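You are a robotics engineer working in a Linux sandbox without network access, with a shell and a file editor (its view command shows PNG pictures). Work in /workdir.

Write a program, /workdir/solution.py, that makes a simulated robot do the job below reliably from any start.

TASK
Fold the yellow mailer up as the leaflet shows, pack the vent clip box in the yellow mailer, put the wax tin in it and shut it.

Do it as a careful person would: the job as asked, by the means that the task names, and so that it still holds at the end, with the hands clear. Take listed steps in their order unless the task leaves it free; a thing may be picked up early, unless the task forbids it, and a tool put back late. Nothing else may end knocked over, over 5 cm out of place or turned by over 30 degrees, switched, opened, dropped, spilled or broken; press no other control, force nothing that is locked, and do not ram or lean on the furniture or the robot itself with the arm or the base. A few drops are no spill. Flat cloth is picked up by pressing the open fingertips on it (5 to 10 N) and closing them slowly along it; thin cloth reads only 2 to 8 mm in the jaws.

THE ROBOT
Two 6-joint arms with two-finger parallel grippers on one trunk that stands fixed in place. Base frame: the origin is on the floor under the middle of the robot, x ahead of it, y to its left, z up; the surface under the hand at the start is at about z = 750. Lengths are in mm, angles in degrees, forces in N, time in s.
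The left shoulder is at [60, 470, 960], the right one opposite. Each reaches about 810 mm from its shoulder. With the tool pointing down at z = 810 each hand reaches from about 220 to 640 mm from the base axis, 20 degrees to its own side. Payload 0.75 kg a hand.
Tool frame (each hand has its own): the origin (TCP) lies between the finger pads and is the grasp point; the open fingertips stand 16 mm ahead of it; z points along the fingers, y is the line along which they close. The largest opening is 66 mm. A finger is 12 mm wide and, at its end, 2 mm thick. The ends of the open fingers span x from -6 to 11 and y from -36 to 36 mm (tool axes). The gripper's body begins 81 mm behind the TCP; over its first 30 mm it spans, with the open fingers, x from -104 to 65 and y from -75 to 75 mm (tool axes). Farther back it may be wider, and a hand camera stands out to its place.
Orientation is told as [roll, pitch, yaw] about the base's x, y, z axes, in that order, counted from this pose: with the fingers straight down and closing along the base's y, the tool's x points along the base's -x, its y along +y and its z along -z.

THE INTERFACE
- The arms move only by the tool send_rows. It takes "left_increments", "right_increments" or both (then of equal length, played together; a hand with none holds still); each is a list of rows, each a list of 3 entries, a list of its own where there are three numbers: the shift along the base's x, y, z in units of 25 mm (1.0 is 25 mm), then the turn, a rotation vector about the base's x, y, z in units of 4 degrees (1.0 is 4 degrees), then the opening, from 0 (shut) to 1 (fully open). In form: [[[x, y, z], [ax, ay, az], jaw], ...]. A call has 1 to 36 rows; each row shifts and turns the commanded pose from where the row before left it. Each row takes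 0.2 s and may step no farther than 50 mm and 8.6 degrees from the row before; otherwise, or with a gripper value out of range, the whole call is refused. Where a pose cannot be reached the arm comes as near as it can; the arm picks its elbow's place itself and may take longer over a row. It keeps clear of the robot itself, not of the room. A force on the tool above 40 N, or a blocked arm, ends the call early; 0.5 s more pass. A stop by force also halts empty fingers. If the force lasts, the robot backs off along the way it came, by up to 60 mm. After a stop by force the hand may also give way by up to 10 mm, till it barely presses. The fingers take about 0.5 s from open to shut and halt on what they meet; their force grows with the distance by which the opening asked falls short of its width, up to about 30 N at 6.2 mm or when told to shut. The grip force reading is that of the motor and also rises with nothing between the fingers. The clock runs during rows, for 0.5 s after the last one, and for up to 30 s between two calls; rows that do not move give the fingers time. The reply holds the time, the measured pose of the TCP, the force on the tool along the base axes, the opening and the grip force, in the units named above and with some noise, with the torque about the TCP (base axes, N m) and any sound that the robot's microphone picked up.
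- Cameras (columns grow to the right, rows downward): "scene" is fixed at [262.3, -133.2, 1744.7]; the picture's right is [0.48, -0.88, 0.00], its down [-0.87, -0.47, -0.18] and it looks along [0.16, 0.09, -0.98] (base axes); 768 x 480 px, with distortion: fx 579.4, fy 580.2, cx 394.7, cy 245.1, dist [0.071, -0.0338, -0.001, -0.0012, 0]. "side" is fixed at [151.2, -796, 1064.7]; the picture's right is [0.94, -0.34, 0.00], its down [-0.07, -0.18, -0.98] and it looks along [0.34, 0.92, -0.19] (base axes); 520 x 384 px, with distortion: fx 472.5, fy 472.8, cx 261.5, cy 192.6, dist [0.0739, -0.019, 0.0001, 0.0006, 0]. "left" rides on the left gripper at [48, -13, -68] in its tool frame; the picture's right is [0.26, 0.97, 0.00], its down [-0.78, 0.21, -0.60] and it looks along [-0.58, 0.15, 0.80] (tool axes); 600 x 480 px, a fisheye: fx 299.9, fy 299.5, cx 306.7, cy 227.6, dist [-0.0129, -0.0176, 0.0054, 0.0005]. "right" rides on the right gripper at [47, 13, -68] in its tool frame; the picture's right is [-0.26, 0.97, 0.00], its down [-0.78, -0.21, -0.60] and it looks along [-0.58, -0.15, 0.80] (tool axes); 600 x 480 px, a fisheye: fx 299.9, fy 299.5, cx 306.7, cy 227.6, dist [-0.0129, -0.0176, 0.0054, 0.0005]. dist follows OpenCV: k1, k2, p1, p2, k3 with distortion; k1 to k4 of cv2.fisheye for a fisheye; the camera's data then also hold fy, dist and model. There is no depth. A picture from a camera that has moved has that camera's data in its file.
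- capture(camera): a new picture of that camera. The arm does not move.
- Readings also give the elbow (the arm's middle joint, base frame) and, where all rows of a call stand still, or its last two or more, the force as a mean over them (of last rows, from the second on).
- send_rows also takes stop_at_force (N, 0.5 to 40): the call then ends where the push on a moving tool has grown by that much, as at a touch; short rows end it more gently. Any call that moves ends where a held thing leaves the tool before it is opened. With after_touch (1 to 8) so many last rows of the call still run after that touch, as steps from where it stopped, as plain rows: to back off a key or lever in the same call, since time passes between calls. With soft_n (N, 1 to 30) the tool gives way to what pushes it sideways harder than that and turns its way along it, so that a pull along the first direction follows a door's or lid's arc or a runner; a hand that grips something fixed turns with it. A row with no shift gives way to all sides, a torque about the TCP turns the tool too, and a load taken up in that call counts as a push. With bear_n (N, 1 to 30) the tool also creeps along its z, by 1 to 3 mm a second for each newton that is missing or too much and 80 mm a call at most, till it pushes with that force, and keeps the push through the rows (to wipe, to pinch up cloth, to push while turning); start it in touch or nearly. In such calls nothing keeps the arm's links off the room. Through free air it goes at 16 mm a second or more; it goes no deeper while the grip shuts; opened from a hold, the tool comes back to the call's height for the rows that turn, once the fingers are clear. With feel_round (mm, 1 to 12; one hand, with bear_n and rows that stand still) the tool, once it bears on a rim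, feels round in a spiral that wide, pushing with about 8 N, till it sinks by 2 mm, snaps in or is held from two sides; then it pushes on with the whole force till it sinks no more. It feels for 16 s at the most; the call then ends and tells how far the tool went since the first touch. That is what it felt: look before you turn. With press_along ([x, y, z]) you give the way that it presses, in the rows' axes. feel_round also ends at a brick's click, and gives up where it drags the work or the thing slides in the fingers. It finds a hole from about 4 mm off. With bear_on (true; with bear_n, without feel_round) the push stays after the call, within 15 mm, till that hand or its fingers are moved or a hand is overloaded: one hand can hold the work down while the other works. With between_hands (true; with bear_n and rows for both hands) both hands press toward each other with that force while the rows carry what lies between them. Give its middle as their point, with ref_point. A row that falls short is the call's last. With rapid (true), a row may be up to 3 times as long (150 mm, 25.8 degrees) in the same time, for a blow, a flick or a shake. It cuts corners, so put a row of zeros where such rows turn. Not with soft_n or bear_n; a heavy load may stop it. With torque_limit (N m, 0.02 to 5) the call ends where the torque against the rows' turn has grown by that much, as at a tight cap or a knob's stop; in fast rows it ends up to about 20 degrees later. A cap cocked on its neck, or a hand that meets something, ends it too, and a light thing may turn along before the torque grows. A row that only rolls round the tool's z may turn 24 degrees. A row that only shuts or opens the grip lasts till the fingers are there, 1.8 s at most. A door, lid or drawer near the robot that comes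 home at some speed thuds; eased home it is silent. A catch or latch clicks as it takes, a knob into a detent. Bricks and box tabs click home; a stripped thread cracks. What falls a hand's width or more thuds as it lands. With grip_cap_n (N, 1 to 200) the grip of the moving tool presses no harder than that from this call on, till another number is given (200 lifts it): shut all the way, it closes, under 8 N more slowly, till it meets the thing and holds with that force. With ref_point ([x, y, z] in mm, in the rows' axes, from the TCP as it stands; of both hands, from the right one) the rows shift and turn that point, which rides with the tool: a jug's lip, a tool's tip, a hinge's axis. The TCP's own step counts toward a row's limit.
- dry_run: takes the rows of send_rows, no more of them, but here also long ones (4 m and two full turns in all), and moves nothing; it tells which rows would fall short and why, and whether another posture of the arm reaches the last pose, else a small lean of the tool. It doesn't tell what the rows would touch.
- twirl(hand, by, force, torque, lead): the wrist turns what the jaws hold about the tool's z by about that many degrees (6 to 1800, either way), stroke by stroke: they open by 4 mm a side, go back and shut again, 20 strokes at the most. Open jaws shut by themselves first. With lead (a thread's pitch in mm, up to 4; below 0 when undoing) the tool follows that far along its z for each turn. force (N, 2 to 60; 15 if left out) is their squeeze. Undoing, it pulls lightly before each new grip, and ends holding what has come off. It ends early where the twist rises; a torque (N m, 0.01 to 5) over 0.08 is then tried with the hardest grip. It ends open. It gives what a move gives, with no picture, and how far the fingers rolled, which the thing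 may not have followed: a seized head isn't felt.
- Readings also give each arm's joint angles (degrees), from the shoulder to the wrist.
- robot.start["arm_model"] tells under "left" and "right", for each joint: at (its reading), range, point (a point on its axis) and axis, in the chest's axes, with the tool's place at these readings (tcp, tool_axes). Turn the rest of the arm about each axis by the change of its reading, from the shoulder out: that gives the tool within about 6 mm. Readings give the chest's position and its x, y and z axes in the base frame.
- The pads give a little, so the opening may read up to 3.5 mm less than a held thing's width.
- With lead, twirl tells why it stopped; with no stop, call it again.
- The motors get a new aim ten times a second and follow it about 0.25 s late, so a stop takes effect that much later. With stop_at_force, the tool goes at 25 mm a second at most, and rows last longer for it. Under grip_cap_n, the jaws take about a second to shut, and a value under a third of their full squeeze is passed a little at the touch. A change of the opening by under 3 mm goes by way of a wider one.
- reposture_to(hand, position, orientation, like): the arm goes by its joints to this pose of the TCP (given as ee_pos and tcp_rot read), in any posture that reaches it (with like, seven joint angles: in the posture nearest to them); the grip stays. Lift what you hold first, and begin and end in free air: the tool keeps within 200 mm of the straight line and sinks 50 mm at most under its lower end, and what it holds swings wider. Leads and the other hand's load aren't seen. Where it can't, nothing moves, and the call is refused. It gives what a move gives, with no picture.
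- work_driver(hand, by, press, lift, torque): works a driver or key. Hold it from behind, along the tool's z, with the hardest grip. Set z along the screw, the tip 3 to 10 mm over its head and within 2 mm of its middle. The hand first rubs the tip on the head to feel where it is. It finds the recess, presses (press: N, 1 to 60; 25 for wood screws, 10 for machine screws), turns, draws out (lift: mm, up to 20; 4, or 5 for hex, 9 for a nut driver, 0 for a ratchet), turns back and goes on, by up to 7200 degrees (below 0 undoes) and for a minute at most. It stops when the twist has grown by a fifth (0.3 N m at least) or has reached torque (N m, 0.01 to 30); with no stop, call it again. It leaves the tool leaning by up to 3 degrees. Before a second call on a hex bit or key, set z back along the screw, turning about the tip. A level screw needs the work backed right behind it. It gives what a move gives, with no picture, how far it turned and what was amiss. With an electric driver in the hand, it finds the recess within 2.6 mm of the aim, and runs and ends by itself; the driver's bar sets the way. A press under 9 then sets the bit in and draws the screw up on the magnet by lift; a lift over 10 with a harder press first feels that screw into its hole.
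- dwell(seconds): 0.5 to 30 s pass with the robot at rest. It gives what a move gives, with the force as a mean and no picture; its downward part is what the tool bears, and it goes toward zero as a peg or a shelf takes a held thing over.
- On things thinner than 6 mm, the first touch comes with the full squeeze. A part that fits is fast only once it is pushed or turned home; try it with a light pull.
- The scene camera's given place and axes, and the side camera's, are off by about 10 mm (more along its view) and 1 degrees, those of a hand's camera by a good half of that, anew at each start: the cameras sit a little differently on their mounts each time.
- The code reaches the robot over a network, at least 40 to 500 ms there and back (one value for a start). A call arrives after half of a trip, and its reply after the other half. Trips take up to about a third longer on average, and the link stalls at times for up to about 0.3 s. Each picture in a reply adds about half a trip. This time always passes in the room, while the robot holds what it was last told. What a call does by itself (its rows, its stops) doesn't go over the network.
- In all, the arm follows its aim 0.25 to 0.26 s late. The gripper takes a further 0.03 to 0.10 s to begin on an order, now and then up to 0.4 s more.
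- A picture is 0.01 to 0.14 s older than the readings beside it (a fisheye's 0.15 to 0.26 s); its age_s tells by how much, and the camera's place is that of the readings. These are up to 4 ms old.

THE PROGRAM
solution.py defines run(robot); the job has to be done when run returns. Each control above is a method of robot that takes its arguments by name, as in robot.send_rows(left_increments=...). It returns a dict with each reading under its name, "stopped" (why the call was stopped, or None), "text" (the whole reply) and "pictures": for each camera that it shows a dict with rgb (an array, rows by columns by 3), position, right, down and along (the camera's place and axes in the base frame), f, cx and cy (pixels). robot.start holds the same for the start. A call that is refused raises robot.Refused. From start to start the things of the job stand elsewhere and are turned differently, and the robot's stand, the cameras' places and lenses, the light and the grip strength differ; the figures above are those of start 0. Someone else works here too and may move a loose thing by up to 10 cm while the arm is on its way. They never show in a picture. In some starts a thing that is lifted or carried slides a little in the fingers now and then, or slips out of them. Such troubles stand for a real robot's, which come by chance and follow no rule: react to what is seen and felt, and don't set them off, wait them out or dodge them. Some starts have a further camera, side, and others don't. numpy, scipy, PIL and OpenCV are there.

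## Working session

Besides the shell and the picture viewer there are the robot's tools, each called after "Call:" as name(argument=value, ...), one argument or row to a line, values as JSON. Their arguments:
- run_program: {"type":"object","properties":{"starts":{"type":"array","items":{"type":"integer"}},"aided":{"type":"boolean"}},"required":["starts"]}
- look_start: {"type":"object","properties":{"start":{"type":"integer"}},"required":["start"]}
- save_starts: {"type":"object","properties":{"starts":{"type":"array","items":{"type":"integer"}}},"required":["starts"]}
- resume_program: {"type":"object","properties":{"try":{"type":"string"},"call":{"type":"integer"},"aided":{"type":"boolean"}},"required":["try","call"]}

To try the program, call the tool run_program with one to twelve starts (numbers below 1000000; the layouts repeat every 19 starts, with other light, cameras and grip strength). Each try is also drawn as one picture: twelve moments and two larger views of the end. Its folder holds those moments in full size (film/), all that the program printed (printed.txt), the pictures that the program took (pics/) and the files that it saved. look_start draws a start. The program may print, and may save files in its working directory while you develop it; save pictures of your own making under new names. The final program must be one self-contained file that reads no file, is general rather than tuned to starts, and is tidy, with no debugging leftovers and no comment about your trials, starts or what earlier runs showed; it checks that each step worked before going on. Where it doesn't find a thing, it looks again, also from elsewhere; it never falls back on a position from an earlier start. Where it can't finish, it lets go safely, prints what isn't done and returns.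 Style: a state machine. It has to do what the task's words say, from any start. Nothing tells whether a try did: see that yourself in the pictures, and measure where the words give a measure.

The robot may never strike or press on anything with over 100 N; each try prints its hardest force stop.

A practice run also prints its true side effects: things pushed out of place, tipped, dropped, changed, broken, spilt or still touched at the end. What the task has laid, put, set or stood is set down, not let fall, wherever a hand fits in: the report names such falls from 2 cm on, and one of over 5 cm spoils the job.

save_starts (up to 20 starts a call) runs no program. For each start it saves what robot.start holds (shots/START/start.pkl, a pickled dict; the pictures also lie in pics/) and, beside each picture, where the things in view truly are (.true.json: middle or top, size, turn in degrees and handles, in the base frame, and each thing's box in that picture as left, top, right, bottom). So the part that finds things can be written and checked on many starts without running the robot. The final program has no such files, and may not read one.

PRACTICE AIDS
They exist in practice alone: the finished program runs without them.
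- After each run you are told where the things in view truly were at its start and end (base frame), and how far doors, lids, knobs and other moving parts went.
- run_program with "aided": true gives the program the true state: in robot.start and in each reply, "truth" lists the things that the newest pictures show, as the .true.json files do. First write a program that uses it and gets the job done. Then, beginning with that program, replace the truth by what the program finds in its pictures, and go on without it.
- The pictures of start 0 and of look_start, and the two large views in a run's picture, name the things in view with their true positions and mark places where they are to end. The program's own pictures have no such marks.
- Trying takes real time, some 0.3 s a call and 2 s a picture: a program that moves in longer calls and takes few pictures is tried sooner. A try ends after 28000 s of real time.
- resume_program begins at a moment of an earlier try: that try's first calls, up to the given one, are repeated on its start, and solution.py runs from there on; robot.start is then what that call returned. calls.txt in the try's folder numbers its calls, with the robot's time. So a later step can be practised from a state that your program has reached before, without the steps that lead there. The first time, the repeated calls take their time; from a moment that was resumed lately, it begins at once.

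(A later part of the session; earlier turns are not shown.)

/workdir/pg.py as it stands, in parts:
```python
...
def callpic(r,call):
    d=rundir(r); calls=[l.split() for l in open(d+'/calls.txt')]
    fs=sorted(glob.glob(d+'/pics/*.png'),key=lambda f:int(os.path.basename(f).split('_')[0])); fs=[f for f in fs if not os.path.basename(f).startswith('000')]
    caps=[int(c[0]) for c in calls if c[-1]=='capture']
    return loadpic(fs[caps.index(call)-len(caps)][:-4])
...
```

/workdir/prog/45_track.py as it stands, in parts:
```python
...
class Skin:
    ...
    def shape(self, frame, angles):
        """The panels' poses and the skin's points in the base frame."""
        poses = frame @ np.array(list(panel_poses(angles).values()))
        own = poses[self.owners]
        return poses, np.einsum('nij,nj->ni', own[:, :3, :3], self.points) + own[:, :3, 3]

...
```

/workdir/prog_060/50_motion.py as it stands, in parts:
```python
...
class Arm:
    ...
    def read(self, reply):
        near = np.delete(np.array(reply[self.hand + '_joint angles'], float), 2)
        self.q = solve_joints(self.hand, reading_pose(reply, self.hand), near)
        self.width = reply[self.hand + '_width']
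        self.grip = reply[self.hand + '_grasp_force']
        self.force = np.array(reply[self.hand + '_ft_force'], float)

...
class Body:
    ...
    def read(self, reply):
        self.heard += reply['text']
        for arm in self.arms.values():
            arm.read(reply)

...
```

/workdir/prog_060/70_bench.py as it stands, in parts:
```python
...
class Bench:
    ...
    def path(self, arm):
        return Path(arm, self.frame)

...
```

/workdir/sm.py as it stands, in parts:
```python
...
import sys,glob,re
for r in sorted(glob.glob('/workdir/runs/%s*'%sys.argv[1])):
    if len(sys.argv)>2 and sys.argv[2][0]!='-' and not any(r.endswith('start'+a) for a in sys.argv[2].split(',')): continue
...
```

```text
truly, parts that move: yellow mailer left outer wall turns from 90 (shut) to 0 (open) degrees: -0 at the start, -0.1 to 90.4 on the way, 89.5 at the end; yellow mailer left wall top turns from 90 (shut) to 0 (open) degrees: -0 at the start, -1.4 to 98.8 on the way, 86.4 at the end; yellow mailer left inner wall turns from 90 (shut) to 0 (open) degrees: -0 at the start, -0 to 106.2 on the way, 92.9 at the end; yellow mailer left front ear turns from 90 (shut) to 0 (open) degrees: -0 at the start, -18.1 to 150.5 on the way, 89.4 at the end; yellow mailer left back ear turns from 90 (shut) to 0 (open) degrees: 0 at the start, -5.6 to 145.6 on the way, 89.4 at the end; yellow mailer front wall turns from 90 (shut) to 0 (open) degrees: 0 at the start, 0 to 144.7 on the way, 89.1 at the end; yellow mailer back wall turns from 90 (shut) to 0 (open) degrees: -0 at the start, -0 to 138.5 on the way, 85.1 at the end; yellow mailer left lid wing turns from 90 (shut) to 0 (open) degrees: 0 at the start, 0 to 166.9 on the way, 94.9 at the end
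While shutting the lid: the fingers missed the side.
While shutting the lid: the fingers missed the side.
While shutting the lid: the fingers missed the side.
While shutting the lid: the fingers missed the side.
The mailer is folded, packed and shut.

start 118: the program ran to its end; ended at 1094 s after 457 calls; force stops 0; side effects: none; picture: runs/061_start118/film.png
truly, at the start (base frame, mm): yellow mailer middle [378.0, 115.0, 751.0], turned -75.0 degrees; vent clip box middle [420.0, 338.0, 758.0], turned 91.0 degrees; yellow mailer inside top [382.0, 116.0, 753.0], turned -75.0 degrees; wax tin middle [339.0, -185.0, 758.0], turned 13.0 degrees; yellow mailer right front ear middle [336.0, -11.0, 751.0], turned to -0.0 degrees (shut 90.0, open 0.0); yellow mailer right outer wall middle [411.0, -4.0, 751.0], turned to -0.0 degrees (shut 90.0, open 0.0); yellow mailer right wall top middle [419.0, -36.0, 751.0], turned to -0.0 degrees (shut 90.0, open 0.0); yellow mailer right inner wall middle [428.0, -66.0, 751.0], turned to -0.0 degrees (shut 90.0, open 0.0); yellow mailer left back ear middle [420.0, 240.0, 751.0], turned to 0.0 degrees (shut 90.0, open 0.0); yellow mailer left wall top middle [336.0, 265.0, 751.0], turned to -0.0 degrees (shut 90.0, open 0.0); yellow mailer front wall middle [305.0, 94.0, 751.0], turned to 0.0 degrees (shut 90.0, open 0.0); yellow mailer left outer wall middle [345.0, 233.0, 751.0], turned to -0.0 degrees (shut 90.0, open 0.0); yellow mailer left inner wall middle [328.0, 296.0, 751.0], turned to -0.0 degrees (shut 90.0, open 0.0); yellow mailer left lid wing middle [495.0, 254.0, 751.0], turned to 0.0 degrees (shut 90.0, open 0.0); yellow mailer right back ear middle [479.0, 28.0, 751.0], turned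 to 0.0 degrees (shut 90.0, open 0.0); yellow mailer back wall middle [451.0, 135.0, 751.0], turned to -0.0 degrees (shut 90.0, open 0.0)
truly, at the end (base frame, mm): yellow mailer middle [327.0, 22.0, 751.0], turned -89.0 degrees; vent clip box middle [331.0, 59.0, 761.0], turned 179.0 degrees; yellow mailer inside top [331.0, 22.0, 753.0], turned -89.0 degrees; wax tin middle [333.0, -7.0, 761.0], turned 6.0 degrees; green cloth middle [308.0, -416.0, 769.0]; pivot cap middle [315.0, 465.0, 756.0], turned -90.0 degrees; yellow mailer left wall top middle [326.0, 112.0, 811.0], turned to 83.3 degrees (shut 90.0, open 0.0); yellow mailer left outer wall middle [326.0, 115.0, 781.0], turned to 89.5 degrees (shut 90.0, open 0.0); pink cloth middle [461.0, -438.0, 764.0]; yellow mailer left front ear middle [299.0, 112.0, 780.0], turned to 89.4 degrees (shut 90.0, open 0.0); yellow mailer left inner wall middle [326.0, 108.0, 783.0], turned to 96.0 degrees (shut 90.0, open 0.0); yellow mailer left lid wing middle [330.0, 102.0, 787.0], turned to 94.4 degrees (shut 90.0, open 0.0); yellow mailer left back ear middle [353.0, 112.0, 780.0], turned to 89.4 degrees (shut 90.0, open 0.0); spoiler middle [315.0, 550.0, 758.0], turned -90.0 degrees; yellow mailer right wall top middle [328.0, -68.0, 811.0], turned to 79.9 degrees (shut 90.0, open 0.0); pivot cap middle [380.0, 565.0, 756.0], turned -90.0 degrees
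truly, parts that move: yellow mailer right front ear turns from 90 (shut) to 0 (open) degrees: -0 at the start, -14 to 145.5 on the way, 89.4 at the end; yellow mailer right outer wall turns from 90 (shut) to 0 (open) degrees: -0 at the start, -0.1 to 90.4 on the way, 89.6 at the end; yellow mailer right wall top turns from 90 (shut) to 0 (open) degrees: -0 at the start, -0.9 to 90.6 on the way, 79.9 at the end; yellow mailer right inner wall turns from 90 (shut) to 0 (open) degrees: -0 at the start, -0 to 108.1 on the way, 99.3 at the end; yellow mailer left back ear turns from 90 (shut) to 0 (open) degrees: 0 at the start, -5.2 to 145 on the way, 89.4 at the end; yellow mailer left wall top turns from 90 (shut) to 0 (open) degrees: -0 at the start, -1.3 to 94.7 on the way, 83.3 at the end; yellow mailer front wall turns from 90 (shut) to 0 (open) degrees: 0 at the start, 0 to 143.2 on the way, 89.3 at the end; yellow mailer left outer wall turns from 90 (shut) to 0 (open) degrees: -0 at the start, -0.2 to 90.4 on the way, 89.5 at the end
While finding the mailer: the right camera could not be measured.
While finding the mailer: the right camera could not be measured.
While packing the vent clip box: the vent clip box is no longer where it was.
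The mailer is folded, packed and shut.

start 122: the program ran to its end; ended at 878 s after 335 calls; force stops 0; side effects: none; picture: runs/061_start122/film.png
truly, at the start (base frame, mm): yellow mailer middle [357.0, -109.0, 751.0], turned -96.0 degrees; vent clip box middle [462.0, 168.0, 758.0], turned -141.0 degrees; yellow mailer inside top [361.0, -109.0, 753.0], turned -96.0 degrees; wax tin middle [591.0, -323.0, 758.0], turned -115.0 degrees; yellow mailer left inner wall middle [378.0, 78.0, 751.0], turned to -0.0 degrees (shut 90.0, open 0.0); yellow mailer left wall top middle [375.0, 46.0, 751.0], turned to -0.0 degrees (shut 90.0, open 0.0); yellow mailer left outer wall middle [371.0, 13.0, 751.0], turned to -0.0 degrees (shut 90.0, open 0.0); yellow mailer left front ear middle [295.0, 9.0, 751.0], turned to -0.0 degrees (shut 90.0, open 0.0); yellow mailer left back ear middle [443.0, -8.0, 751.0], turned to 0.0 degrees (shut 90.0, open 0.0); yellow mailer right inner wall middle [336.0, -296.0, 751.0], turned to -0.0 degrees (shut 90.0, open 0.0); yellow mailer right wall top middle [340.0, -264.0, 751.0], turned to -0.0 degrees (shut 90.0, open 0.0); yellow mailer front wall middle [282.0, -101.0, 751.0], turned to 0.0 degrees (shut 90.0, open 0.0); yellow mailer right back ear middle [419.0, -227.0, 751.0], turned to 0.0 degrees (shut 90.0, open 0.0); yellow mailer left lid wing middle [518.0, -23.0, 751.0], turned to 0.0 degrees (shut 90.0, open 0.0); yellow mailer right outer wall middle [343.0, -231.0, 751.0], turned to -0.0 degrees (shut 90.0, open 0.0); yellow mailer right lid wing middle [495.0, -228.0, 751.0], turned to 0.0 degrees (shut 90.0, open 0.0)
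truly, at the end (base frame, mm): yellow mailer middle [314.0, -17.0, 751.0], turned -93.0 degrees; vent clip box middle [322.0, 22.0, 761.0], turned 176.0 degrees; yellow mailer inside top [318.0, -17.0, 753.0], turned -93.0 degrees; wax tin middle [317.0, -45.0, 761.0], turned -118.0 degrees; pivot cap middle [315.0, 315.0, 756.0], turned -90.0 degrees; spoiler middle [315.0, 400.0, 758.0], turned -90.0 degrees; pivot cap middle [380.0, 415.0, 756.0], turned -90.0 degrees; yellow mailer right wall top middle [308.0, -107.0, 811.0], turned to 80.3 degrees (shut 90.0, open 0.0); yellow mailer right outer wall middle [308.0, -110.0, 781.0], turned to 89.6 degrees (shut 90.0, open 0.0); yellow mailer left wall top middle [319.0, 73.0, 811.0], turned to 81.6 degrees (shut 90.0, open 0.0); yellow mailer right inner wall middle [308.0, -103.0, 783.0], turned to 98.9 degrees (shut 90.0, open 0.0); orange cloth middle [497.0, 340.0, 757.0]; yellow mailer right front ear middle [281.0, -105.0, 780.0], turned to 89.4 degrees (shut 90.0, open 0.0); yellow mailer right back ear middle [335.0, -108.0, 780.0], turned to 89.4 degrees (shut 90.0, open 0.0); yellow mailer right lid wing middle [314.0, -97.0, 787.0], turned to 96.0 degrees (shut 90.0, open 0.0); green cloth middle [308.0, -566.0, 769.0]
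truly, parts that move: yellow mailer left inner wall turns from 90 (shut) to 0 (open) degrees: -0 at the start, -0 to 103.6 on the way, 97.6 at the end; yellow mailer left wall top turns from 90 (shut) to 0 (open) degrees: -0 at the start, -1.3 to 98.5 on the way, 81.6 at the end; yellow mailer left outer wall turns from 90 (shut) to 0 (open) degrees: -0 at the start, -0.1 to 90.4 on the way, 89.6 at the end; yellow mailer left front ear turns from 90 (shut) to 0 (open) degrees: -0 at the start, -15.7 to 148.2 on the way, 89.4 at the end; yellow mailer left back ear turns from 90 (shut) to 0 (open) degrees: 0 at the start, -5.7 to 146.2 on the way, 89.4 at the end; yellow mailer right inner wall turns from 90 (shut) to 0 (open) degrees: -0 at the start, -0 to 105.8 on the way, 98.9 at the end; yellow mailer right wall top turns from 90 (shut) to 0 (open) degrees: -0 at the start, -0.8 to 86.5 on the way, 80.3 at the end; yellow mailer front wall turns from 90 (shut) to 0 (open) degrees: 0 at the start, 0 to 143.8 on the way, 89.2 at the end
The mailer is folded, packed and shut.

start 123: the program ran to its end; ended at 894 s after 410 calls; force stops 0; side effects: mailer right dust is still touched; mailer left dust is still touched; mailer left roll is still touched; picture: runs/061_start123/film.png
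truly, at the start (base frame, mm): yellow mailer middle [367.0, -27.0, 751.0], turned -109.0 degrees; vent clip box middle [343.0, 211.0, 758.0], turned 36.0 degrees; yellow mailer inside top [371.0, -29.0, 753.0], turned -109.0 degrees; wax tin middle [520.0, -273.0, 758.0], turned 160.0 degrees; yellow mailer left front ear middle [333.0, 101.0, 751.0], turned to -0.0 degrees (shut 90.0, open 0.0); yellow mailer right outer wall middle [326.0, -144.0, 751.0], turned to -0.0 degrees (shut 90.0, open 0.0); yellow mailer right wall top middle [315.0, -175.0, 751.0], turned to -0.0 degrees (shut 90.0, open 0.0); yellow mailer right inner wall middle [305.0, -205.0, 751.0], turned to -0.0 degrees (shut 90.0, open 0.0); yellow mailer right front ear middle [260.0, -107.0, 751.0], turned to -0.0 degrees (shut 90.0, open 0.0); yellow mailer left outer wall middle [408.0, 89.0, 751.0], turned to -0.0 degrees (shut 90.0, open 0.0); yellow mailer left wall top middle [418.0, 120.0, 751.0], turned to -0.0 degrees (shut 90.0, open 0.0); yellow mailer right back ear middle [401.0, -156.0, 751.0], turned to 0.0 degrees (shut 90.0, open 0.0); yellow mailer left inner wall middle [429.0, 150.0, 751.0], turned to -0.0 degrees (shut 90.0, open 0.0); yellow mailer front wall middle [296.0, -2.0, 751.0], turned to 0.0 degrees (shut 90.0, open 0.0); yellow mailer back wall middle [439.0, -53.0, 751.0], turned to -0.0 degrees (shut 90.0, open 0.0); yellow mailer left back ear middle [474.0, 52.0, 751.0], turned to 0.0 degrees (shut 90.0, open 0.0)
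truly, at the end (base frame, mm): yellow mailer middle [239.0, 2.0, 742.0], turned -90.0 degrees; vent clip box middle [226.0, 45.0, 745.0], turned 0.0 degrees; yellow mailer inside top [242.0, 2.0, 745.0], turned -90.0 degrees; wax tin middle [219.0, -28.0, 740.0], turned 149.0 degrees; yellow mailer left lid wing middle [203.0, 83.0, 841.0], turned to 93.3 degrees (shut 90.0, open 0.0); yellow mailer left back ear middle [246.0, 92.0, 779.0], turned to 89.4 degrees (shut 90.0, open 0.0); yellow mailer right lid wing middle [203.0, -78.0, 841.0], turned to 95.4 degrees (shut 90.0, open 0.0); yellow mailer left wall top middle [207.0, 92.0, 792.0], turned to 79.3 degrees (shut 90.0, open 0.0); yellow mailer right back ear middle [246.0, -88.0, 779.0], turned to 89.4 degrees (shut 90.0, open 0.0); pivot cap middle [315.0, 365.0, 756.0], turned -90.0 degrees; yellow mailer left outer wall middle [223.0, 95.0, 767.0], turned to 89.6 degrees (shut 90.0, open 0.0); yellow mailer left inner wall middle [222.0, 88.0, 768.0], turned to 99.8 degrees (shut 90.0, open 0.0); yellow mailer right wall top middle [207.0, -88.0, 792.0], turned to 80.0 degrees (shut 90.0, open 0.0); yellow mailer right outer wall middle [223.0, -92.0, 767.0], turned to 89.6 degrees (shut 90.0, open 0.0); yellow mailer right inner wall middle [222.0, -85.0, 768.0], turned to 99.2 degrees (shut 90.0, open 0.0); yellow mailer left front ear middle [202.0, 92.0, 751.0], turned to 89.4 degrees (shut 90.0, open 0.0)
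truly, parts that move: yellow mailer left front ear turns from 90 (shut) to 0 (open) degrees: -0 at the start, -18.4 to 152.8 on the way, 89.4 at the end; yellow mailer right outer wall turns from 90 (shut) to 0 (open) degrees: -0 at the start, -0 to 90.4 on the way, 89.6 at the end; yellow mailer right wall top turns from 90 (shut) to 0 (open) degrees: -0 at the start, -0.7 to 84.2 on the way, 80 at the end; yellow mailer right inner wall turns from 90 (shut) to 0 (open) degrees: -0 at the start, -0 to 108.5 on the way, 99.2 at the end; yellow mailer right front ear turns from 90 (shut) to 0 (open) degrees: -0 at the start, -18.4 to 147.7 on the way, 89.4 at the end; yellow mailer left outer wall turns from 90 (shut) to 0 (open) degrees: -0 at the start, -0.2 to 90.4 on the way, 89.6 at the end; yellow mailer left wall top turns from 90 (shut) to 0 (open) degrees: -0 at the start, -1.3 to 98.8 on the way, 79.3 at the end; yellow mailer right back ear turns from 90 (shut) to 0 (open) degrees: 0 at the start, -5.3 to 143.8 on the way, 89.4 at the end
While shutting the lid: a hand did not get there.
While shutting the lid: the mailer is not seen as expected.
While shutting the lid: the mailer is not seen as expected.
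While shutting the lid: the mailer is not seen as expected.
While shutting the lid: the mailer is not seen as expected.
Not done: shutting the lid, taking the hands away.

start 125: the program ran to its end; ended at 827 s after 368 calls; force stops 0; side effects: none; picture: runs/061_start125/film.png
truly, at the start (base frame, mm): yellow mailer middle [351.0, -79.0, 751.0], turned -87.0 degrees; vent clip box middle [490.0, 162.0, 758.0], turned -86.0 degrees; yellow mailer inside top [355.0, -79.0, 753.0], turned -87.0 degrees; wax tin middle [498.0, -309.0, 758.0], turned -136.0 degrees; yellow mailer right outer wall middle [358.0, -202.0, 751.0], turned to -0.0 degrees (shut 90.0, open 0.0); yellow mailer right wall top middle [360.0, -235.0, 751.0], turned to -0.0 degrees (shut 90.0, open 0.0); yellow mailer right inner wall middle [362.0, -266.0, 751.0], turned to -0.0 degrees (shut 90.0, open 0.0); yellow mailer left inner wall middle [341.0, 109.0, 751.0], turned to -0.0 degrees (shut 90.0, open 0.0); yellow mailer left wall top middle [343.0, 77.0, 751.0], turned to -0.0 degrees (shut 90.0, open 0.0); yellow mailer right back ear middle [432.0, -185.0, 751.0], turned to 0.0 degrees (shut 90.0, open 0.0); yellow mailer right front ear middle [283.0, -193.0, 751.0], turned to -0.0 degrees (shut 90.0, open 0.0); yellow mailer left outer wall middle [345.0, 44.0, 751.0], turned to -0.0 degrees (shut 90.0, open 0.0); yellow mailer left front ear middle [271.0, 27.0, 751.0], turned to -0.0 degrees (shut 90.0, open 0.0); yellow mailer left back ear middle [420.0, 35.0, 751.0], turned to 0.0 degrees (shut 90.0, open 0.0); yellow mailer right lid wing middle [507.0, -174.0, 751.0], turned to 0.0 degrees (shut 90.0, open 0.0); yellow mailer back wall middle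 [428.0, -75.0, 751.0], turned to -0.0 degrees (shut 90.0, open 0.0)
truly, at the end (base frame, mm): yellow mailer middle [323.0, -19.0, 751.0], turned -88.0 degrees; vent clip box middle [329.0, 23.0, 761.0], turned -2.0 degrees; yellow mailer inside top [327.0, -19.0, 753.0], turned -88.0 degrees; wax tin middle [328.0, -44.0, 761.0], turned -147.0 degrees; pivot cap middle [315.0, 315.0, 756.0], turned -90.0 degrees; spoiler middle [315.0, 400.0, 758.0], turned -90.0 degrees; pivot cap middle [380.0, 415.0, 756.0], turned -90.0 degrees; yellow mailer right wall top middle [326.0, -109.0, 811.0], turned to 78.4 degrees (shut 90.0, open 0.0); yellow mailer right outer wall middle [326.0, -112.0, 781.0], turned to 89.6 degrees (shut 90.0, open 0.0); yellow mailer right front ear middle [299.0, -110.0, 780.0], turned to 89.4 degrees (shut 90.0, open 0.0); yellow mailer right inner wall middle [326.0, -105.0, 783.0], turned to 100.8 degrees (shut 90.0, open 0.0); yellow mailer right lid wing middle [327.0, -98.0, 787.0], turned to 96.6 degrees (shut 90.0, open 0.0); yellow mailer right back ear middle [352.0, -108.0, 779.0], turned to 89.4 degrees (shut 90.0, open 0.0); orange cloth middle [497.0, 341.0, 757.0]; green cloth middle [308.0, -566.0, 769.0]; yellow mailer left wall top middle [320.0, 72.0, 811.0], turned to 81.0 degrees (shut 90.0, open 0.0)
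truly, parts that move: yellow mailer right outer wall turns from 90 (shut) to 0 (open) degrees: -0 at the start, -0 to 90.4 on the way, 89.6 at the end; yellow mailer right wall top turns from 90 (shut) to 0 (open) degrees: -0 at the start, -0.8 to 84.6 on the way, 78.4 at the end; yellow mailer right inner wall turns from 90 (shut) to 0 (open) degrees: -0 at the start, -0 to 107.6 on the way, 100.8 at the end; yellow mailer left inner wall turns from 90 (shut) to 0 (open) degrees: -0 at the start, -0 to 100.8 on the way, 98.2 at the end; yellow mailer left wall top turns from 90 (shut) to 0 (open) degrees: -0 at the start, -1.3 to 97.9 on the way, 81 at the end; yellow mailer right back ear turns from 90 (shut) to 0 (open) degrees: 0 at the start, -5.4 to 141.2 on the way, 89.4 at the end; yellow mailer right front ear turns from 90 (shut) to 0 (open) degrees: -0 at the start, -12.3 to 146.1 on the way, 89.4 at the end; yellow mailer left outer wall turns from 90 (shut) to 0 (open) degrees: -0 at the start, -0.1 to 90.4 on the way, 89.6 at the end
While shutting the lid: the fingers missed the side.
The mailer is folded, packed and shut.

start 128: the program ran to its end; ended at 889 s after 363 calls; force stops 0; side effects: none; picture: runs/061_start128/film.png
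truly, at the start (base frame, mm): yellow mailer middle [370.0, 50.0, 751.0], turned -90.0 degrees; vent clip box middle [470.0, 282.0, 758.0], turned 16.0 degrees; yellow mailer inside top [374.0, 50.0, 753.0], turned -90.0 degrees; wax tin middle [354.0, -222.0, 758.0], turned -72.0 degrees; yellow mailer left wall top middle [370.0, 206.0, 751.0], turned to -0.0 degrees (shut 90.0, open 0.0); yellow mailer left outer wall middle [370.0, 173.0, 751.0], turned to -0.0 degrees (shut 90.0, open 0.0); yellow mailer left inner wall middle [370.0, 238.0, 751.0], turned to -0.0 degrees (shut 90.0, open 0.0); yellow mailer left back ear middle [445.0, 160.0, 751.0], turned to 0.0 degrees (shut 90.0, open 0.0); yellow mailer left front ear middle [296.0, 160.0, 751.0], turned to -0.0 degrees (shut 90.0, open 0.0); yellow mailer left lid wing middle [520.0, 153.0, 751.0], turned to 0.0 degrees (shut 90.0, open 0.0); yellow mailer right wall top middle [370.0, -106.0, 751.0], turned to -0.0 degrees (shut 90.0, open 0.0); yellow mailer right inner wall middle [370.0, -138.0, 751.0], turned to -0.0 degrees (shut 90.0, open 0.0); yellow mailer back wall middle [446.0, 50.0, 751.0], turned to -0.0 degrees (shut 90.0, open 0.0); yellow mailer right outer wall middle [370.0, -73.0, 751.0], turned to -0.0 degrees (shut 90.0, open 0.0); yellow mailer front wall middle [294.0, 50.0, 751.0], turned to 0.0 degrees (shut 90.0, open 0.0); yellow mailer right front ear middle [296.0, -60.0, 751.0], turned to -0.0 degrees (shut 90.0, open 0.0)
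truly, at the end (base frame, mm): yellow mailer middle [327.0, 27.0, 751.0], turned -91.0 degrees; vent clip box middle [328.0, 67.0, 761.0], turned 3.0 degrees; yellow mailer inside top [331.0, 27.0, 753.0], turned -91.0 degrees; wax tin middle [330.0, 0.0, 761.0], turned -83.0 degrees; pivot cap middle [315.0, 415.0, 756.0], turned -90.0 degrees; green cloth middle [308.0, -466.0, 769.0]; yellow mailer left wall top middle [329.0, 117.0, 811.0], turned to 82.8 degrees (shut 90.0, open 0.0); spoiler middle [315.0, 500.0, 758.0], turned -90.0 degrees; yellow mailer left outer wall middle [329.0, 120.0, 781.0], turned to 89.6 degrees (shut 90.0, open 0.0); yellow mailer left front ear middle [302.0, 118.0, 780.0], turned to 89.4 degrees (shut 90.0, open 0.0); pivot cap middle [380.0, 515.0, 756.0], turned -90.0 degrees; yellow mailer left inner wall middle [329.0, 113.0, 783.0], turned to 96.5 degrees (shut 90.0, open 0.0); yellow mailer left lid wing middle [330.0, 107.0, 787.0], turned to 95.5 degrees (shut 90.0, open 0.0); yellow mailer left back ear middle [355.0, 116.0, 779.0], turned to 89.4 degrees (shut 90.0, open 0.0); pink cloth middle [461.0, -488.0, 764.0]; yellow mailer right wall top middle [324.0, -63.0, 811.0], turned to 81.5 degrees (shut 90.0, open 0.0)
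truly, parts that move: yellow mailer left wall top turns from 90 (shut) to 0 (open) degrees: -0 at the start, -1.4 to 99.2 on the way, 82.8 at the end; yellow mailer left outer wall turns from 90 (shut) to 0 (open) degrees: -0 at the start, -0.1 to 90.4 on the way, 89.6 at the end; yellow mailer left inner wall turns from 90 (shut) to 0 (open) degrees: -0 at the start, -0 to 99.2 on the way, 96.5 at the end; yellow mailer left back ear turns from 90 (shut) to 0 (open) degrees: 0 at the start, -5 to 143.9 on the way, 89.4 at the end; yellow mailer left front ear turns from 90 (shut) to 0 (open) degrees: -0 at the start, -16.6 to 151.8 on the way, 89.4 at the end; yellow mailer left lid wing turns from 90 (shut) to 0 (open) degrees: 0 at the start, 0 to 163.2 on the way, 95.5 at the end; yellow mailer right wall top turns from 90 (shut) to 0 (open) degrees: -0 at the start, -0.8 to 85.1 on the way, 81.5 at the end; yellow mailer right inner wall turns from 90 (shut) to 0 (open) degrees: -0 at the start, -0 to 107.2 on the way, 97.7 at the end
The mailer is folded, packed and shut.

start 129: the program ran to its end; ended at 837 s after 349 calls; force stops 0; side effects: none; picture: runs/061_start129/film.png
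truly, at the start (base frame, mm): yellow mailer middle [367.0, 131.0, 751.0], turned -81.0 degrees; vent clip box middle [499.0, 333.0, 758.0], turned -18.0 degrees; yellow mailer inside top [371.0, 132.0, 753.0], turned -81.0 degrees; wax tin middle [495.0, -61.0, 758.0], turned 146.0 degrees; yellow mailer right front ear middle [310.0, 11.0, 751.0], turned to -0.0 degrees (shut 90.0, open 0.0); yellow mailer left inner wall middle [339.0, 317.0, 751.0], turned to -0.0 degrees (shut 90.0, open 0.0); yellow mailer right wall top middle [390.0, -23.0, 751.0], turned to -0.0 degrees (shut 90.0, open 0.0); yellow mailer left wall top middle [344.0, 285.0, 751.0], turned to -0.0 degrees (shut 90.0, open 0.0); yellow mailer right inner wall middle [395.0, -55.0, 751.0], turned to -0.0 degrees (shut 90.0, open 0.0); yellow mailer right outer wall middle [386.0, 9.0, 751.0], turned to -0.0 degrees (shut 90.0, open 0.0); yellow mailer left outer wall middle [349.0, 253.0, 751.0], turned to -0.0 degrees (shut 90.0, open 0.0); yellow mailer left back ear middle [425.0, 251.0, 751.0], turned to 0.0 degrees (shut 90.0, open 0.0); pivot cap middle [315.0, 465.0, 756.0], turned -90.0 degrees; yellow mailer left front ear middle [277.0, 229.0, 751.0], turned to -0.0 degrees (shut 90.0, open 0.0); yellow mailer front wall middle [292.0, 120.0, 751.0], turned to 0.0 degrees (shut 90.0, open 0.0); yellow mailer right back ear middle [457.0, 33.0, 751.0], turned to 0.0 degrees (shut 90.0, open 0.0)
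truly, at the end (base frame, mm): yellow mailer middle [279.0, 38.0, 751.0], turned -101.0 degrees; vent clip box middle [285.0, 80.0, 761.0], turned 167.0 degrees; yellow mailer inside top [283.0, 38.0, 753.0], turned -101.0 degrees; wax tin middle [278.0, 8.0, 761.0], turned 112.0 degrees; green cloth middle [308.0, -416.0, 769.0]; yellow mailer left wall top middle [297.0, 127.0, 811.0], turned to 78.0 degrees (shut 90.0, open 0.0); pivot cap middle [315.0, 465.0, 756.0], turned -90.0 degrees; yellow mailer left outer wall middle [297.0, 130.0, 781.0], turned to 89.6 degrees (shut 90.0, open 0.0); yellow mailer left front ear middle [270.0, 132.0, 780.0], turned to 89.4 degrees (shut 90.0, open 0.0); yellow mailer left inner wall middle [296.0, 123.0, 783.0], turned to 101.1 degrees (shut 90.0, open 0.0); yellow mailer left lid wing middle [296.0, 116.0, 787.0], turned to 95.7 degrees (shut 90.0, open 0.0); yellow mailer left back ear middle [322.0, 122.0, 779.0], turned to 89.4 degrees (shut 90.0, open 0.0); pink cloth middle [461.0, -438.0, 764.0]; yellow mailer right wall top middle [261.0, -50.0, 811.0], turned to 80.2 degrees (shut 90.0, open 0.0); yellow mailer lid middle [279.0, 38.0, 808.0], turned to 91.8 degrees (shut 90.0, open 0.0); orange cloth middle [497.0, 490.0, 757.0]
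truly, parts that move: yellow mailer right front ear turns from 90 (shut) to 0 (open) degrees: -0 at the start, -17.8 to 146.5 on the way, 89.4 at the end; yellow mailer left inner wall turns from 90 (shut) to 0 (open) degrees: -0 at the start, -0 to 110.9 on the way, 101.1 at the end; yellow mailer right wall top turns from 90 (shut) to 0 (open) degrees: -0 at the start, -0.8 to 82.5 on the way, 80.2 at the end; yellow mailer left wall top turns from 90 (shut) to 0 (open) degrees: -0 at the start, -1.3 to 96.5 on the way, 78 at the end; yellow mailer right inner wall turns from 90 (shut) to 0 (open) degrees: -0 at the start, -0 to 104.6 on the way, 99 at the end; yellow mailer right outer wall turns from 90 (shut) to 0 (open) degrees: -0 at the start, -0 to 90.9 on the way, 89.6 at the end; yellow mailer left outer wall turns from 90 (shut) to 0 (open) degrees: -0 at the start, -0.2 to 90.4 on the way, 89.6 at the end; yellow mailer left back ear turns from 90 (shut) to 0 (open) degrees: 0 at the start, -5.8 to 146.1 on the way, 89.4 at the end
While shutting the lid: a move was stopped.
The mailer is folded, packed and shut.

start 131: the program ran to its end; ended at 908 s after 322 calls; force stops 0; side effects: none; picture: runs/061_start131/film.png
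truly, at the start (base frame, mm): yellow mailer middle [368.0, -57.0, 751.0], turned -99.0 degrees; vent clip box middle [560.0, 216.0, 758.0], turned 115.0 degrees; yellow mailer inside top [372.0, -58.0, 753.0], turned -99.0 degrees; wax tin middle [577.0, -281.0, 758.0], turned -51.0 degrees; blue helmet middle [445.0, 690.0, 879.0], turned -90.0 degrees; yellow mailer right outer wall middle [348.0, -179.0, 751.0], turned to -0.0 degrees (shut 90.0, open 0.0); yellow mailer right back ear middle [424.0, -178.0, 751.0], turned to 0.0 degrees (shut 90.0, open 0.0); yellow mailer right wall top middle [343.0, -211.0, 751.0], turned to -0.0 degrees (shut 90.0, open 0.0); yellow mailer right inner wall middle [338.0, -243.0, 751.0], turned to -0.0 degrees (shut 90.0, open 0.0); yellow mailer right front ear middle [277.0, -154.0, 751.0], turned to -0.0 degrees (shut 90.0, open 0.0); yellow mailer right lid wing middle [499.0, -184.0, 751.0], turned to 0.0 degrees (shut 90.0, open 0.0); yellow mailer back wall middle [443.0, -70.0, 751.0], turned to -0.0 degrees (shut 90.0, open 0.0); yellow mailer front wall middle [294.0, -45.0, 751.0], turned to 0.0 degrees (shut 90.0, open 0.0); yellow mailer lid middle [517.0, -82.0, 751.0], turned to -0.0 degrees (shut 90.0, open 0.0); yellow mailer tuck flap middle [586.0, -94.0, 751.0], turned to -0.0 degrees (shut 90.0, open 0.0); yellow mailer left back ear middle [460.0, 39.0, 751.0], turned to 0.0 degrees (shut 90.0, open 0.0)
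truly, at the end (base frame, mm): yellow mailer middle [325.0, -12.0, 751.0], turned -91.0 degrees; vent clip box middle [333.0, 29.0, 761.0], turned 175.0 degrees; yellow mailer inside top [329.0, -12.0, 753.0], turned -91.0 degrees; wax tin middle [328.0, -38.0, 761.0], turned -64.0 degrees; pivot cap middle [315.0, 365.0, 756.0], turned -90.0 degrees; spoiler middle [315.0, 450.0, 758.0], turned -90.0 degrees; pivot cap middle [380.0, 465.0, 756.0], turned -90.0 degrees; green cloth middle [308.0, -516.0, 769.0]; yellow mailer right wall top middle [324.0, -103.0, 811.0], turned to 82.8 degrees (shut 90.0, open 0.0); yellow mailer left wall top middle [326.0, 78.0, 811.0], turned to 85.8 degrees (shut 90.0, open 0.0); orange cloth middle [497.0, 391.0, 757.0]; yellow mailer right outer wall middle [324.0, -106.0, 781.0], turned to 89.5 degrees (shut 90.0, open 0.0); yellow mailer right front ear middle [297.0, -102.0, 780.0], turned to 89.4 degrees (shut 90.0, open 0.0); yellow mailer right inner wall middle [324.0, -99.0, 783.0], turned to 96.5 degrees (shut 90.0, open 0.0); yellow mailer right lid wing middle [331.0, -93.0, 787.0], turned to 94.8 degrees (shut 90.0, open 0.0); yellow mailer right back ear middle [352.0, -103.0, 781.0], turned to 89.3 degrees (shut 90.0, open 0.0)
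truly, parts that move: yellow mailer right outer wall turns from 90 (shut) to 0 (open) degrees: -0 at the start, -0.1 to 90.4 on the way, 89.5 at the end; yellow mailer right back ear turns from 90 (shut) to 0 (open) degrees: 0 at the start, -6.1 to 143.9 on the way, 89.3 at the end; yellow mailer right wall top turns from 90 (shut) to 0 (open) degrees: -0 at the start, -1 to 95.5 on the way, 82.8 at the end; yellow mailer right inner wall turns from 90 (shut) to 0 (open) degrees: -0 at the start, -0 to 102.2 on the way, 96.5 at the end; yellow mailer right front ear turns from 90 (shut) to 0 (open) degrees: -0 at the start, -14.1 to 148.1 on the way, 89.4 at the end; yellow mailer right lid wing turns from 90 (shut) to 0 (open) degrees: 0 at the start, 0 to 162 on the way, 94.8 at the end; yellow mailer back wall turns from 90 (shut) to 0 (open) degrees: -0 at the start, -0 to 138.8 on the way, 85.4 at the end; yellow mailer front wall turns from 90 (shut) to 0 (open) degrees: 0 at the start, 0 to 143.2 on the way, 89.3 at the end
The mailer is folded, packed and shut.

start 132: the program ran to its end; ended at 696 s after 305 calls; force stops 0; side effects: none; picture: runs/061_start132/film.png
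truly, at the start (base frame, mm): yellow mailer middle [348.0, -52.0, 751.0], turned -100.0 degrees; vent clip box middle [485.0, 141.0, 758.0], turned -14.0 degrees; yellow mailer inside top [352.0, -53.0, 753.0], turned -100.0 degrees; wax tin middle [407.0, -275.0, 758.0], turned 179.0 degrees; yellow mailer right inner wall middle [317.0, -238.0, 751.0], turned to -0.0 degrees (shut 90.0, open 0.0); yellow mailer right wall top middle [323.0, -206.0, 751.0], turned to -0.0 degrees (shut 90.0, open 0.0); yellow mailer right outer wall middle [328.0, -174.0, 751.0], turned to -0.0 degrees (shut 90.0, open 0.0); yellow mailer right back ear middle [404.0, -173.0, 751.0], turned to 0.0 degrees (shut 90.0, open 0.0); yellow mailer right front ear middle [257.0, -148.0, 751.0], turned to -0.0 degrees (shut 90.0, open 0.0); yellow mailer right lid wing middle [479.0, -179.0, 751.0], turned to 0.0 degrees (shut 90.0, open 0.0); yellow mailer left front ear middle [293.0, 69.0, 751.0], turned to -0.0 degrees (shut 90.0, open 0.0); yellow mailer left outer wall middle [369.0, 69.0, 751.0], turned to -0.0 degrees (shut 90.0, open 0.0); yellow mailer front wall middle [274.0, -40.0, 751.0], turned to 0.0 degrees (shut 90.0, open 0.0); yellow mailer left wall top middle [374.0, 101.0, 751.0], turned to -0.0 degrees (shut 90.0, open 0.0); yellow mailer back wall middle [424.0, -65.0, 751.0], turned to -0.0 degrees (shut 90.0, open 0.0); yellow mailer left inner wall middle [380.0, 133.0, 751.0], turned to -0.0 degrees (shut 90.0, open 0.0)
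truly, at the end (base frame, mm): yellow mailer middle [353.0, 14.0, 751.0], turned -75.0 degrees; vent clip box middle [482.0, 163.0, 758.0], turned -12.0 degrees; yellow mailer inside top [357.0, 15.0, 753.0], turned -75.0 degrees; wax tin middle [559.0, -216.0, 758.0], turned 179.0 degrees; pivot cap middle [315.0, 315.0, 756.0], turned -90.0 degrees; yellow mailer right wall top middle [377.0, -73.0, 811.0], turned to 82.2 degrees (shut 90.0, open 0.0); yellow mailer right lid wing middle [439.0, -70.0, 854.0], turned to 0.9 degrees (shut 90.0, open 0.0); yellow mailer right front ear middle [348.0, -81.0, 782.0], turned to 89.3 degrees (shut 90.0, open 0.0); yellow mailer right outer wall middle [378.0, -77.0, 781.0], turned to 89.5 degrees (shut 90.0, open 0.0); yellow mailer left front ear middle [301.0, 93.0, 782.0], turned to 89.3 degrees (shut 90.0, open 0.0); yellow mailer right inner wall middle [376.0, -70.0, 783.0], turned to 97.1 degrees (shut 90.0, open 0.0); yellow mailer left wall top middle [330.0, 101.0, 811.0], turned to 83.4 degrees (shut 90.0, open 0.0); yellow mailer left outer wall middle [329.0, 104.0, 781.0], turned to 89.5 degrees (shut 90.0, open 0.0); yellow mailer right back ear middle [406.0, -65.0, 782.0], turned to 89.3 degrees (shut 90.0, open 0.0); yellow mailer left inner wall middle [331.0, 97.0, 783.0], turned to 95.8 degrees (shut 90.0, open 0.0); spoiler middle [315.0, 400.0, 758.0], turned -90.0 degrees
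truly, parts that move: yellow mailer right inner wall turns from 90 (shut) to 0 (open) degrees: -0 at the start, -0 to 105.9 on the way, 97.1 at the end; yellow mailer right wall top turns from 90 (shut) to 0 (open) degrees: -0 at the start, -0.8 to 88.9 on the way, 82.2 at the end; yellow mailer right outer wall turns from 90 (shut) to 0 (open) degrees: -0 at the start, -0 to 90.4 on the way, 89.5 at the end; yellow mailer right back ear turns from 90 (shut) to 0 (open) degrees: 0 at the start, -6.4 to 143.3 on the way, 89.3 at the end; yellow mailer right front ear turns from 90 (shut) to 0 (open) degrees: -0 at the start, -16.1 to 148 on the way, 89.3 at the end; yellow mailer right lid wing turns from 90 (shut) to 0 (open) degrees: 0 at the start, 0 to 1.3 on the way, 0.9 at the end; yellow mailer left front ear turns from 90 (shut) to 0 (open) degrees: -0 at the start, -16.1 to 148.3 on the way, 89.3 at the end; yellow mailer left outer wall turns from 90 (shut) to 0 (open) degrees: -0 at the start, -0.1 to 90.4 on the way, 89.5 at the end
While packing the vent clip box: the vent clip box is not in the fingers.
While packing the vent clip box: a hand did not get there.
While packing the vent clip box: a hand did not get there.
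While packing the vent clip box: a hand did not get there.
While packing the vent clip box: the vent clip box is no longer where it was.
While packing the vent clip box: a hand did not get there.
While letting go: a hand did not get there.
Not done: packing the vent clip box, packing the wax tin, folding the right wing, folding the left wing, folding the tuck, shutting the lid, taking the hands away.
```

```bash
cd /workdir && cp solution.py final_061.py && ls runs/061_start123 runs/061_start123/film; ls runs/061_start123/pics | tail -50 | tr '\n' ' '; tail -75 runs/061_start123/calls.txt | cut -c1-200; cat m4.py
```

```text
runs/061_start123:
calls.txt
film
film.png
pics
printed.txt
solution.py

runs/061_start123/film:
00_0s.png
01_62s.png
02_149s.png
03_253s.png
04_382s.png
05_496s.png
06_627s.png
07_769s.png
08_828s.png
09_848s.png
10_875s.png
11_894s.png
409_right.json 409_right.png 411_scene.json 411_scene.png 412_left.json 412_left.png 413_right.json 413_right.png 415_scene.json 415_scene.png 416_left.json 416_left.png 417_right.json 417_right.png 420_scene.json 420_scene.png 421_left.json 421_left.png 422_right.json 422_right.png 424_scene.json 424_scene.png 425_left.json 425_left.png 426_right.json 426_right.png 428_scene.json 428_scene.png 429_left.json 429_left.png 430_right.json 430_right.png 433_scene.json 433_scene.png 434_left.json 434_left.png 435_right.json 435_right.png 437_scene.json 437_scene.png 438_left.json 438_left.png 439_right.json 439_right.png 441_scene.json 441_scene.png 442_left.json 442_left.png 443_right.json 443_right.png 336 749.8 s send_rows
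337 755.4 s send_rows
338 758.2 s send_rows
339 761.0 s send_rows
340 768.6 s dwell
341 770.3 s send_rows
342 772.5 s send_rows
343 777.9 s send_rows
344 778.0 s capture
345 778.1 s capture
346 778.2 s capture
347 782.2 s send_rows
348 783.6 s send_rows
349 784.8 s send_rows
350 790.2 s send_rows
351 798.0 s send_rows
352 801.2 s send_rows
353 803.1 s send_rows
354 805.8 s send_rows
355 808.4 s send_rows
356 809.3 s send_rows
357 811.1 s send_rows
358 816.4 s send_rows
359 816.4 s capture
360 816.5 s capture
361 816.7 s capture
362 822.1 s send_rows
363 822.2 s capture
364 822.4 s capture
365 822.5 s capture
366 827.9 s send_rows
367 827.9 s capture
368 828.1 s capture
369 828.2 s capture
370 833.8 s send_rows
371 835.5 s send_rows
372 835.6 s capture
373 835.8 s capture
374 835.9 s capture
375 841.4 s send_rows
376 841.5 s capture
377 841.7 s capture
378 841.8 s capture
379 847.6 s send_rows
380 847.6 s capture
381 847.8 s capture
382 847.9 s capture
383 853.6 s send_rows
384 855.3 s send_rows
385 855.4 s capture
386 855.6 s capture
387 855.7 s capture
388 861.1 s send_rows
389 861.1 s capture
390 861.3 s capture
391 861.5 s capture
392 866.8 s send_rows
393 866.8 s capture
394 867.0 s capture
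395 867.1 s capture
396 872.9 s send_rows
397 874.7 s send_rows
398 874.7 s capture
399 874.9 s capture
400 875.0 s capture
401 880.3 s send_rows
402 880.4 s capture
403 880.5 s capture
404 880.6 s capture
405 886.1 s send_rows
406 886.2 s capture
407 886.3 s capture
408 886.5 s capture
409 892.1 s send_rows
410 893.9 s send_rows
import sys
exec(open('pg.py').read())
r=sys.argv[1]; ims=[]
for a in sys.argv[2:]:
    c,*box=a.split(':'); im=callpic(r,int(c))['rgb']
    if box: x,y,w=map(int,box); im=im[y:y+int(w*.8),x:x+w]
    ims.append(cv2.resize(im,(int(im.shape[1]*380/im.shape[0]),380),interpolation=cv2.INTER_CUBIC))
rows=[np.hstack(ims[i:i+3]) for i in range(0,len(ims),3)]; W=max(x.shape[1] for x in rows)
cv2.imwrite('pics/m1.png',np.vstack([np.pad(x,((0,0),(0,W-x.shape[1]),(0,0))) for x in rows])[...,::-1])
```

View /workdir/runs/061_start123/film.png

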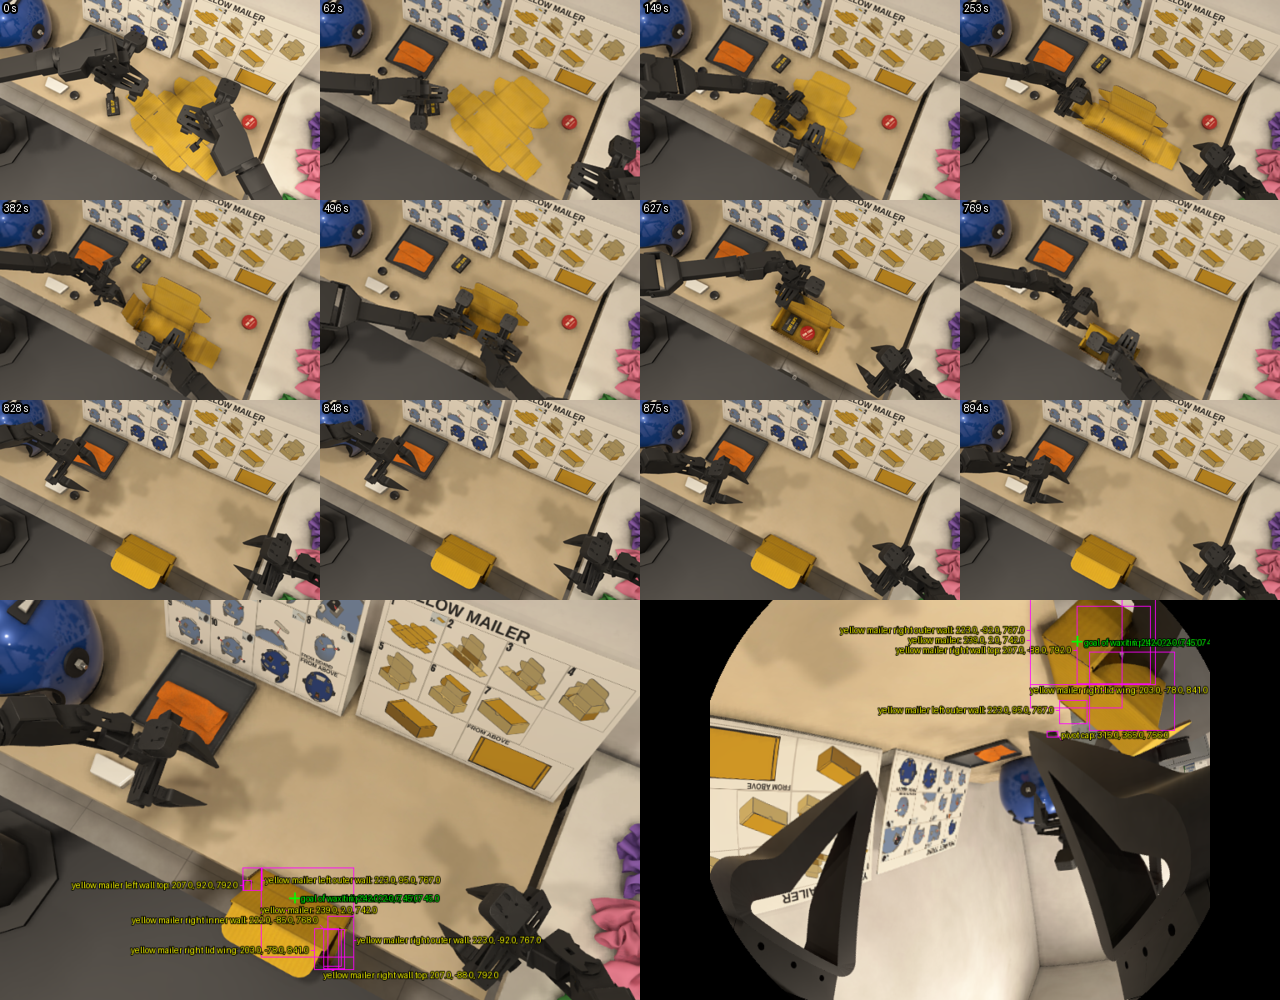

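```bash
cd /workdir && cat pg.py | head -30; grep -n capture runs/061_start123/calls.txt | awk -F: '{print $2}' | awk '$2>600 && $2<820 {printf "%s@%s ",$1,$2}'; echo; cat > m7.py <<'EOF'
# m7.py run t0 t1 [cam]: scene crops of the captures between two times
import sys
exec(open('pg.py').read())
r=sys.argv[1]; t0,t1=float(sys.argv[2]),float(sys.argv[3]); cam=sys.argv[4] if len(sys.argv)>4 else 'scene'
d=sorted(glob.glob('runs/%s*'%r))[0]; ims=[]
calls=[l.split() for l in open(d+'/calls.txt') if 'capture' in l]
files=sorted(f for f in glob.glob(d+'/pics/*.png') if not os.path.basename(f).startswith('000'))
assert len(calls)==len(files),(len(calls),len(files))
for c,f in zip(calls,files):
    if t0<=float(c[1])<=t1 and f.endswith(cam+'.png'):
        im=cv2.imread(f)
        if cam=='scene': im=im[170:480,200:600]
        im=cv2.resize(im,(420,330),interpolation=cv2.INTER_CUBIC); cv2.putText(im,'%s %s'%(c[0],c[1]),(4,18),0,.6,(255,255,255),2); ims.append(im)
ims=ims[:12]
rows=[np.hstack(ims[i:i+3]) for i in range(0,len(ims),3)]; W=max(x.shape[1] for x in rows)
cv2.imwrite('pics/m1.png',np.vstack([np.pad(x,((0,0),(0,W-x.shape[1]),(0,0))) for x in rows]))
EOF
sed -i '2a import os,glob' m7.py; python3 m7.py 061_start123 600 820
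```

```text
# offline: load the program parts and the dev helpers
import glob as _g
for _f in sorted(_g.glob('/workdir/prog/[0-9]*.py')): exec(compile(open(_f).read(),_f,'exec'))
_d=open('/workdir/dev.py').read(); exec(_d[_d.index('\n'):])
_d=open('/workdir/geom.py').read(); exec(_d[_d.index('from scipy.spatial import'):].replace('def draw(','def draw3(').replace('return draw(','return draw3(').replace('def clear(','def gclear(').replace('fmt(clear(','fmt(gclear('))
_d=open('/workdir/src/dev_head.py').read(); exec(_d[_d.index('TNAME='):_d.index('class Spy')])
import time
def overlay(fit,H=320):
    out=[]; poses,pts=SKIN.shape(*fit.state(fit.x))
    for v,s in zip(fit.views,fit.shifts(fit.x)):
        d=v.draw(poses,pts,s); im=(np.dstack([v.yellow*v.known,d,(1-v.known)*.7])*255).clip(0,255).astype(np.uint8)
        ys,xs=np.nonzero(d>.5)
        if len(ys): im=im[max(0,ys.min()-15):ys.max()+15,max(0,xs.min()-15):xs.max()+15]
        k=min(H*1.25/im.shape[1],H/im.shape[0]); out.append(cv2.resize(im,None,fx=k,fy=k))
    return out
def rundir(r): return sorted(glob.glob('/workdir/runs/%s'%(r if '_' in r else r+'*')))[-1]
def recs(r,kind): return [x for x in pickle.load(open(rundir(r)+'/rec.pkl','rb')) if x['kind']==kind]
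def callpic(r,call):
    d=rundir(r); calls=[l.split() for l in open(d+'/calls.txt')]
    fs=sorted(glob.glob(d+'/pics/*.png'),key=lambda f:int(os.path.basename(f).split('_')[0])); fs=[f for f in fs if not os.path.basename(f).startswith('000')]
    caps=[int(c[0]) for c in calls if c[-1]=='capture']
    return loadpic(fs[caps.index(call)-len(caps)][:-4])
def views_of(r,rec): return [View(callpic(r,rec['call']-2+k),c) for k,c in enumerate(rec['cameras'])]
270@601.9 274@614.4 275@614.5 276@614.6 282@627.0 283@627.1 284@627.2 290@649.3 291@649.5 292@649.6 295@657.8 296@658.0 297@658.1 303@670.0 304@670.1 305@670.3 311@692.7 312@692.9 313@693.0 324@725.7 325@725.8 326@726.0 344@778.0 345@778.1 346@778.2 359@816.4 360@816.5 361@816.7 
```

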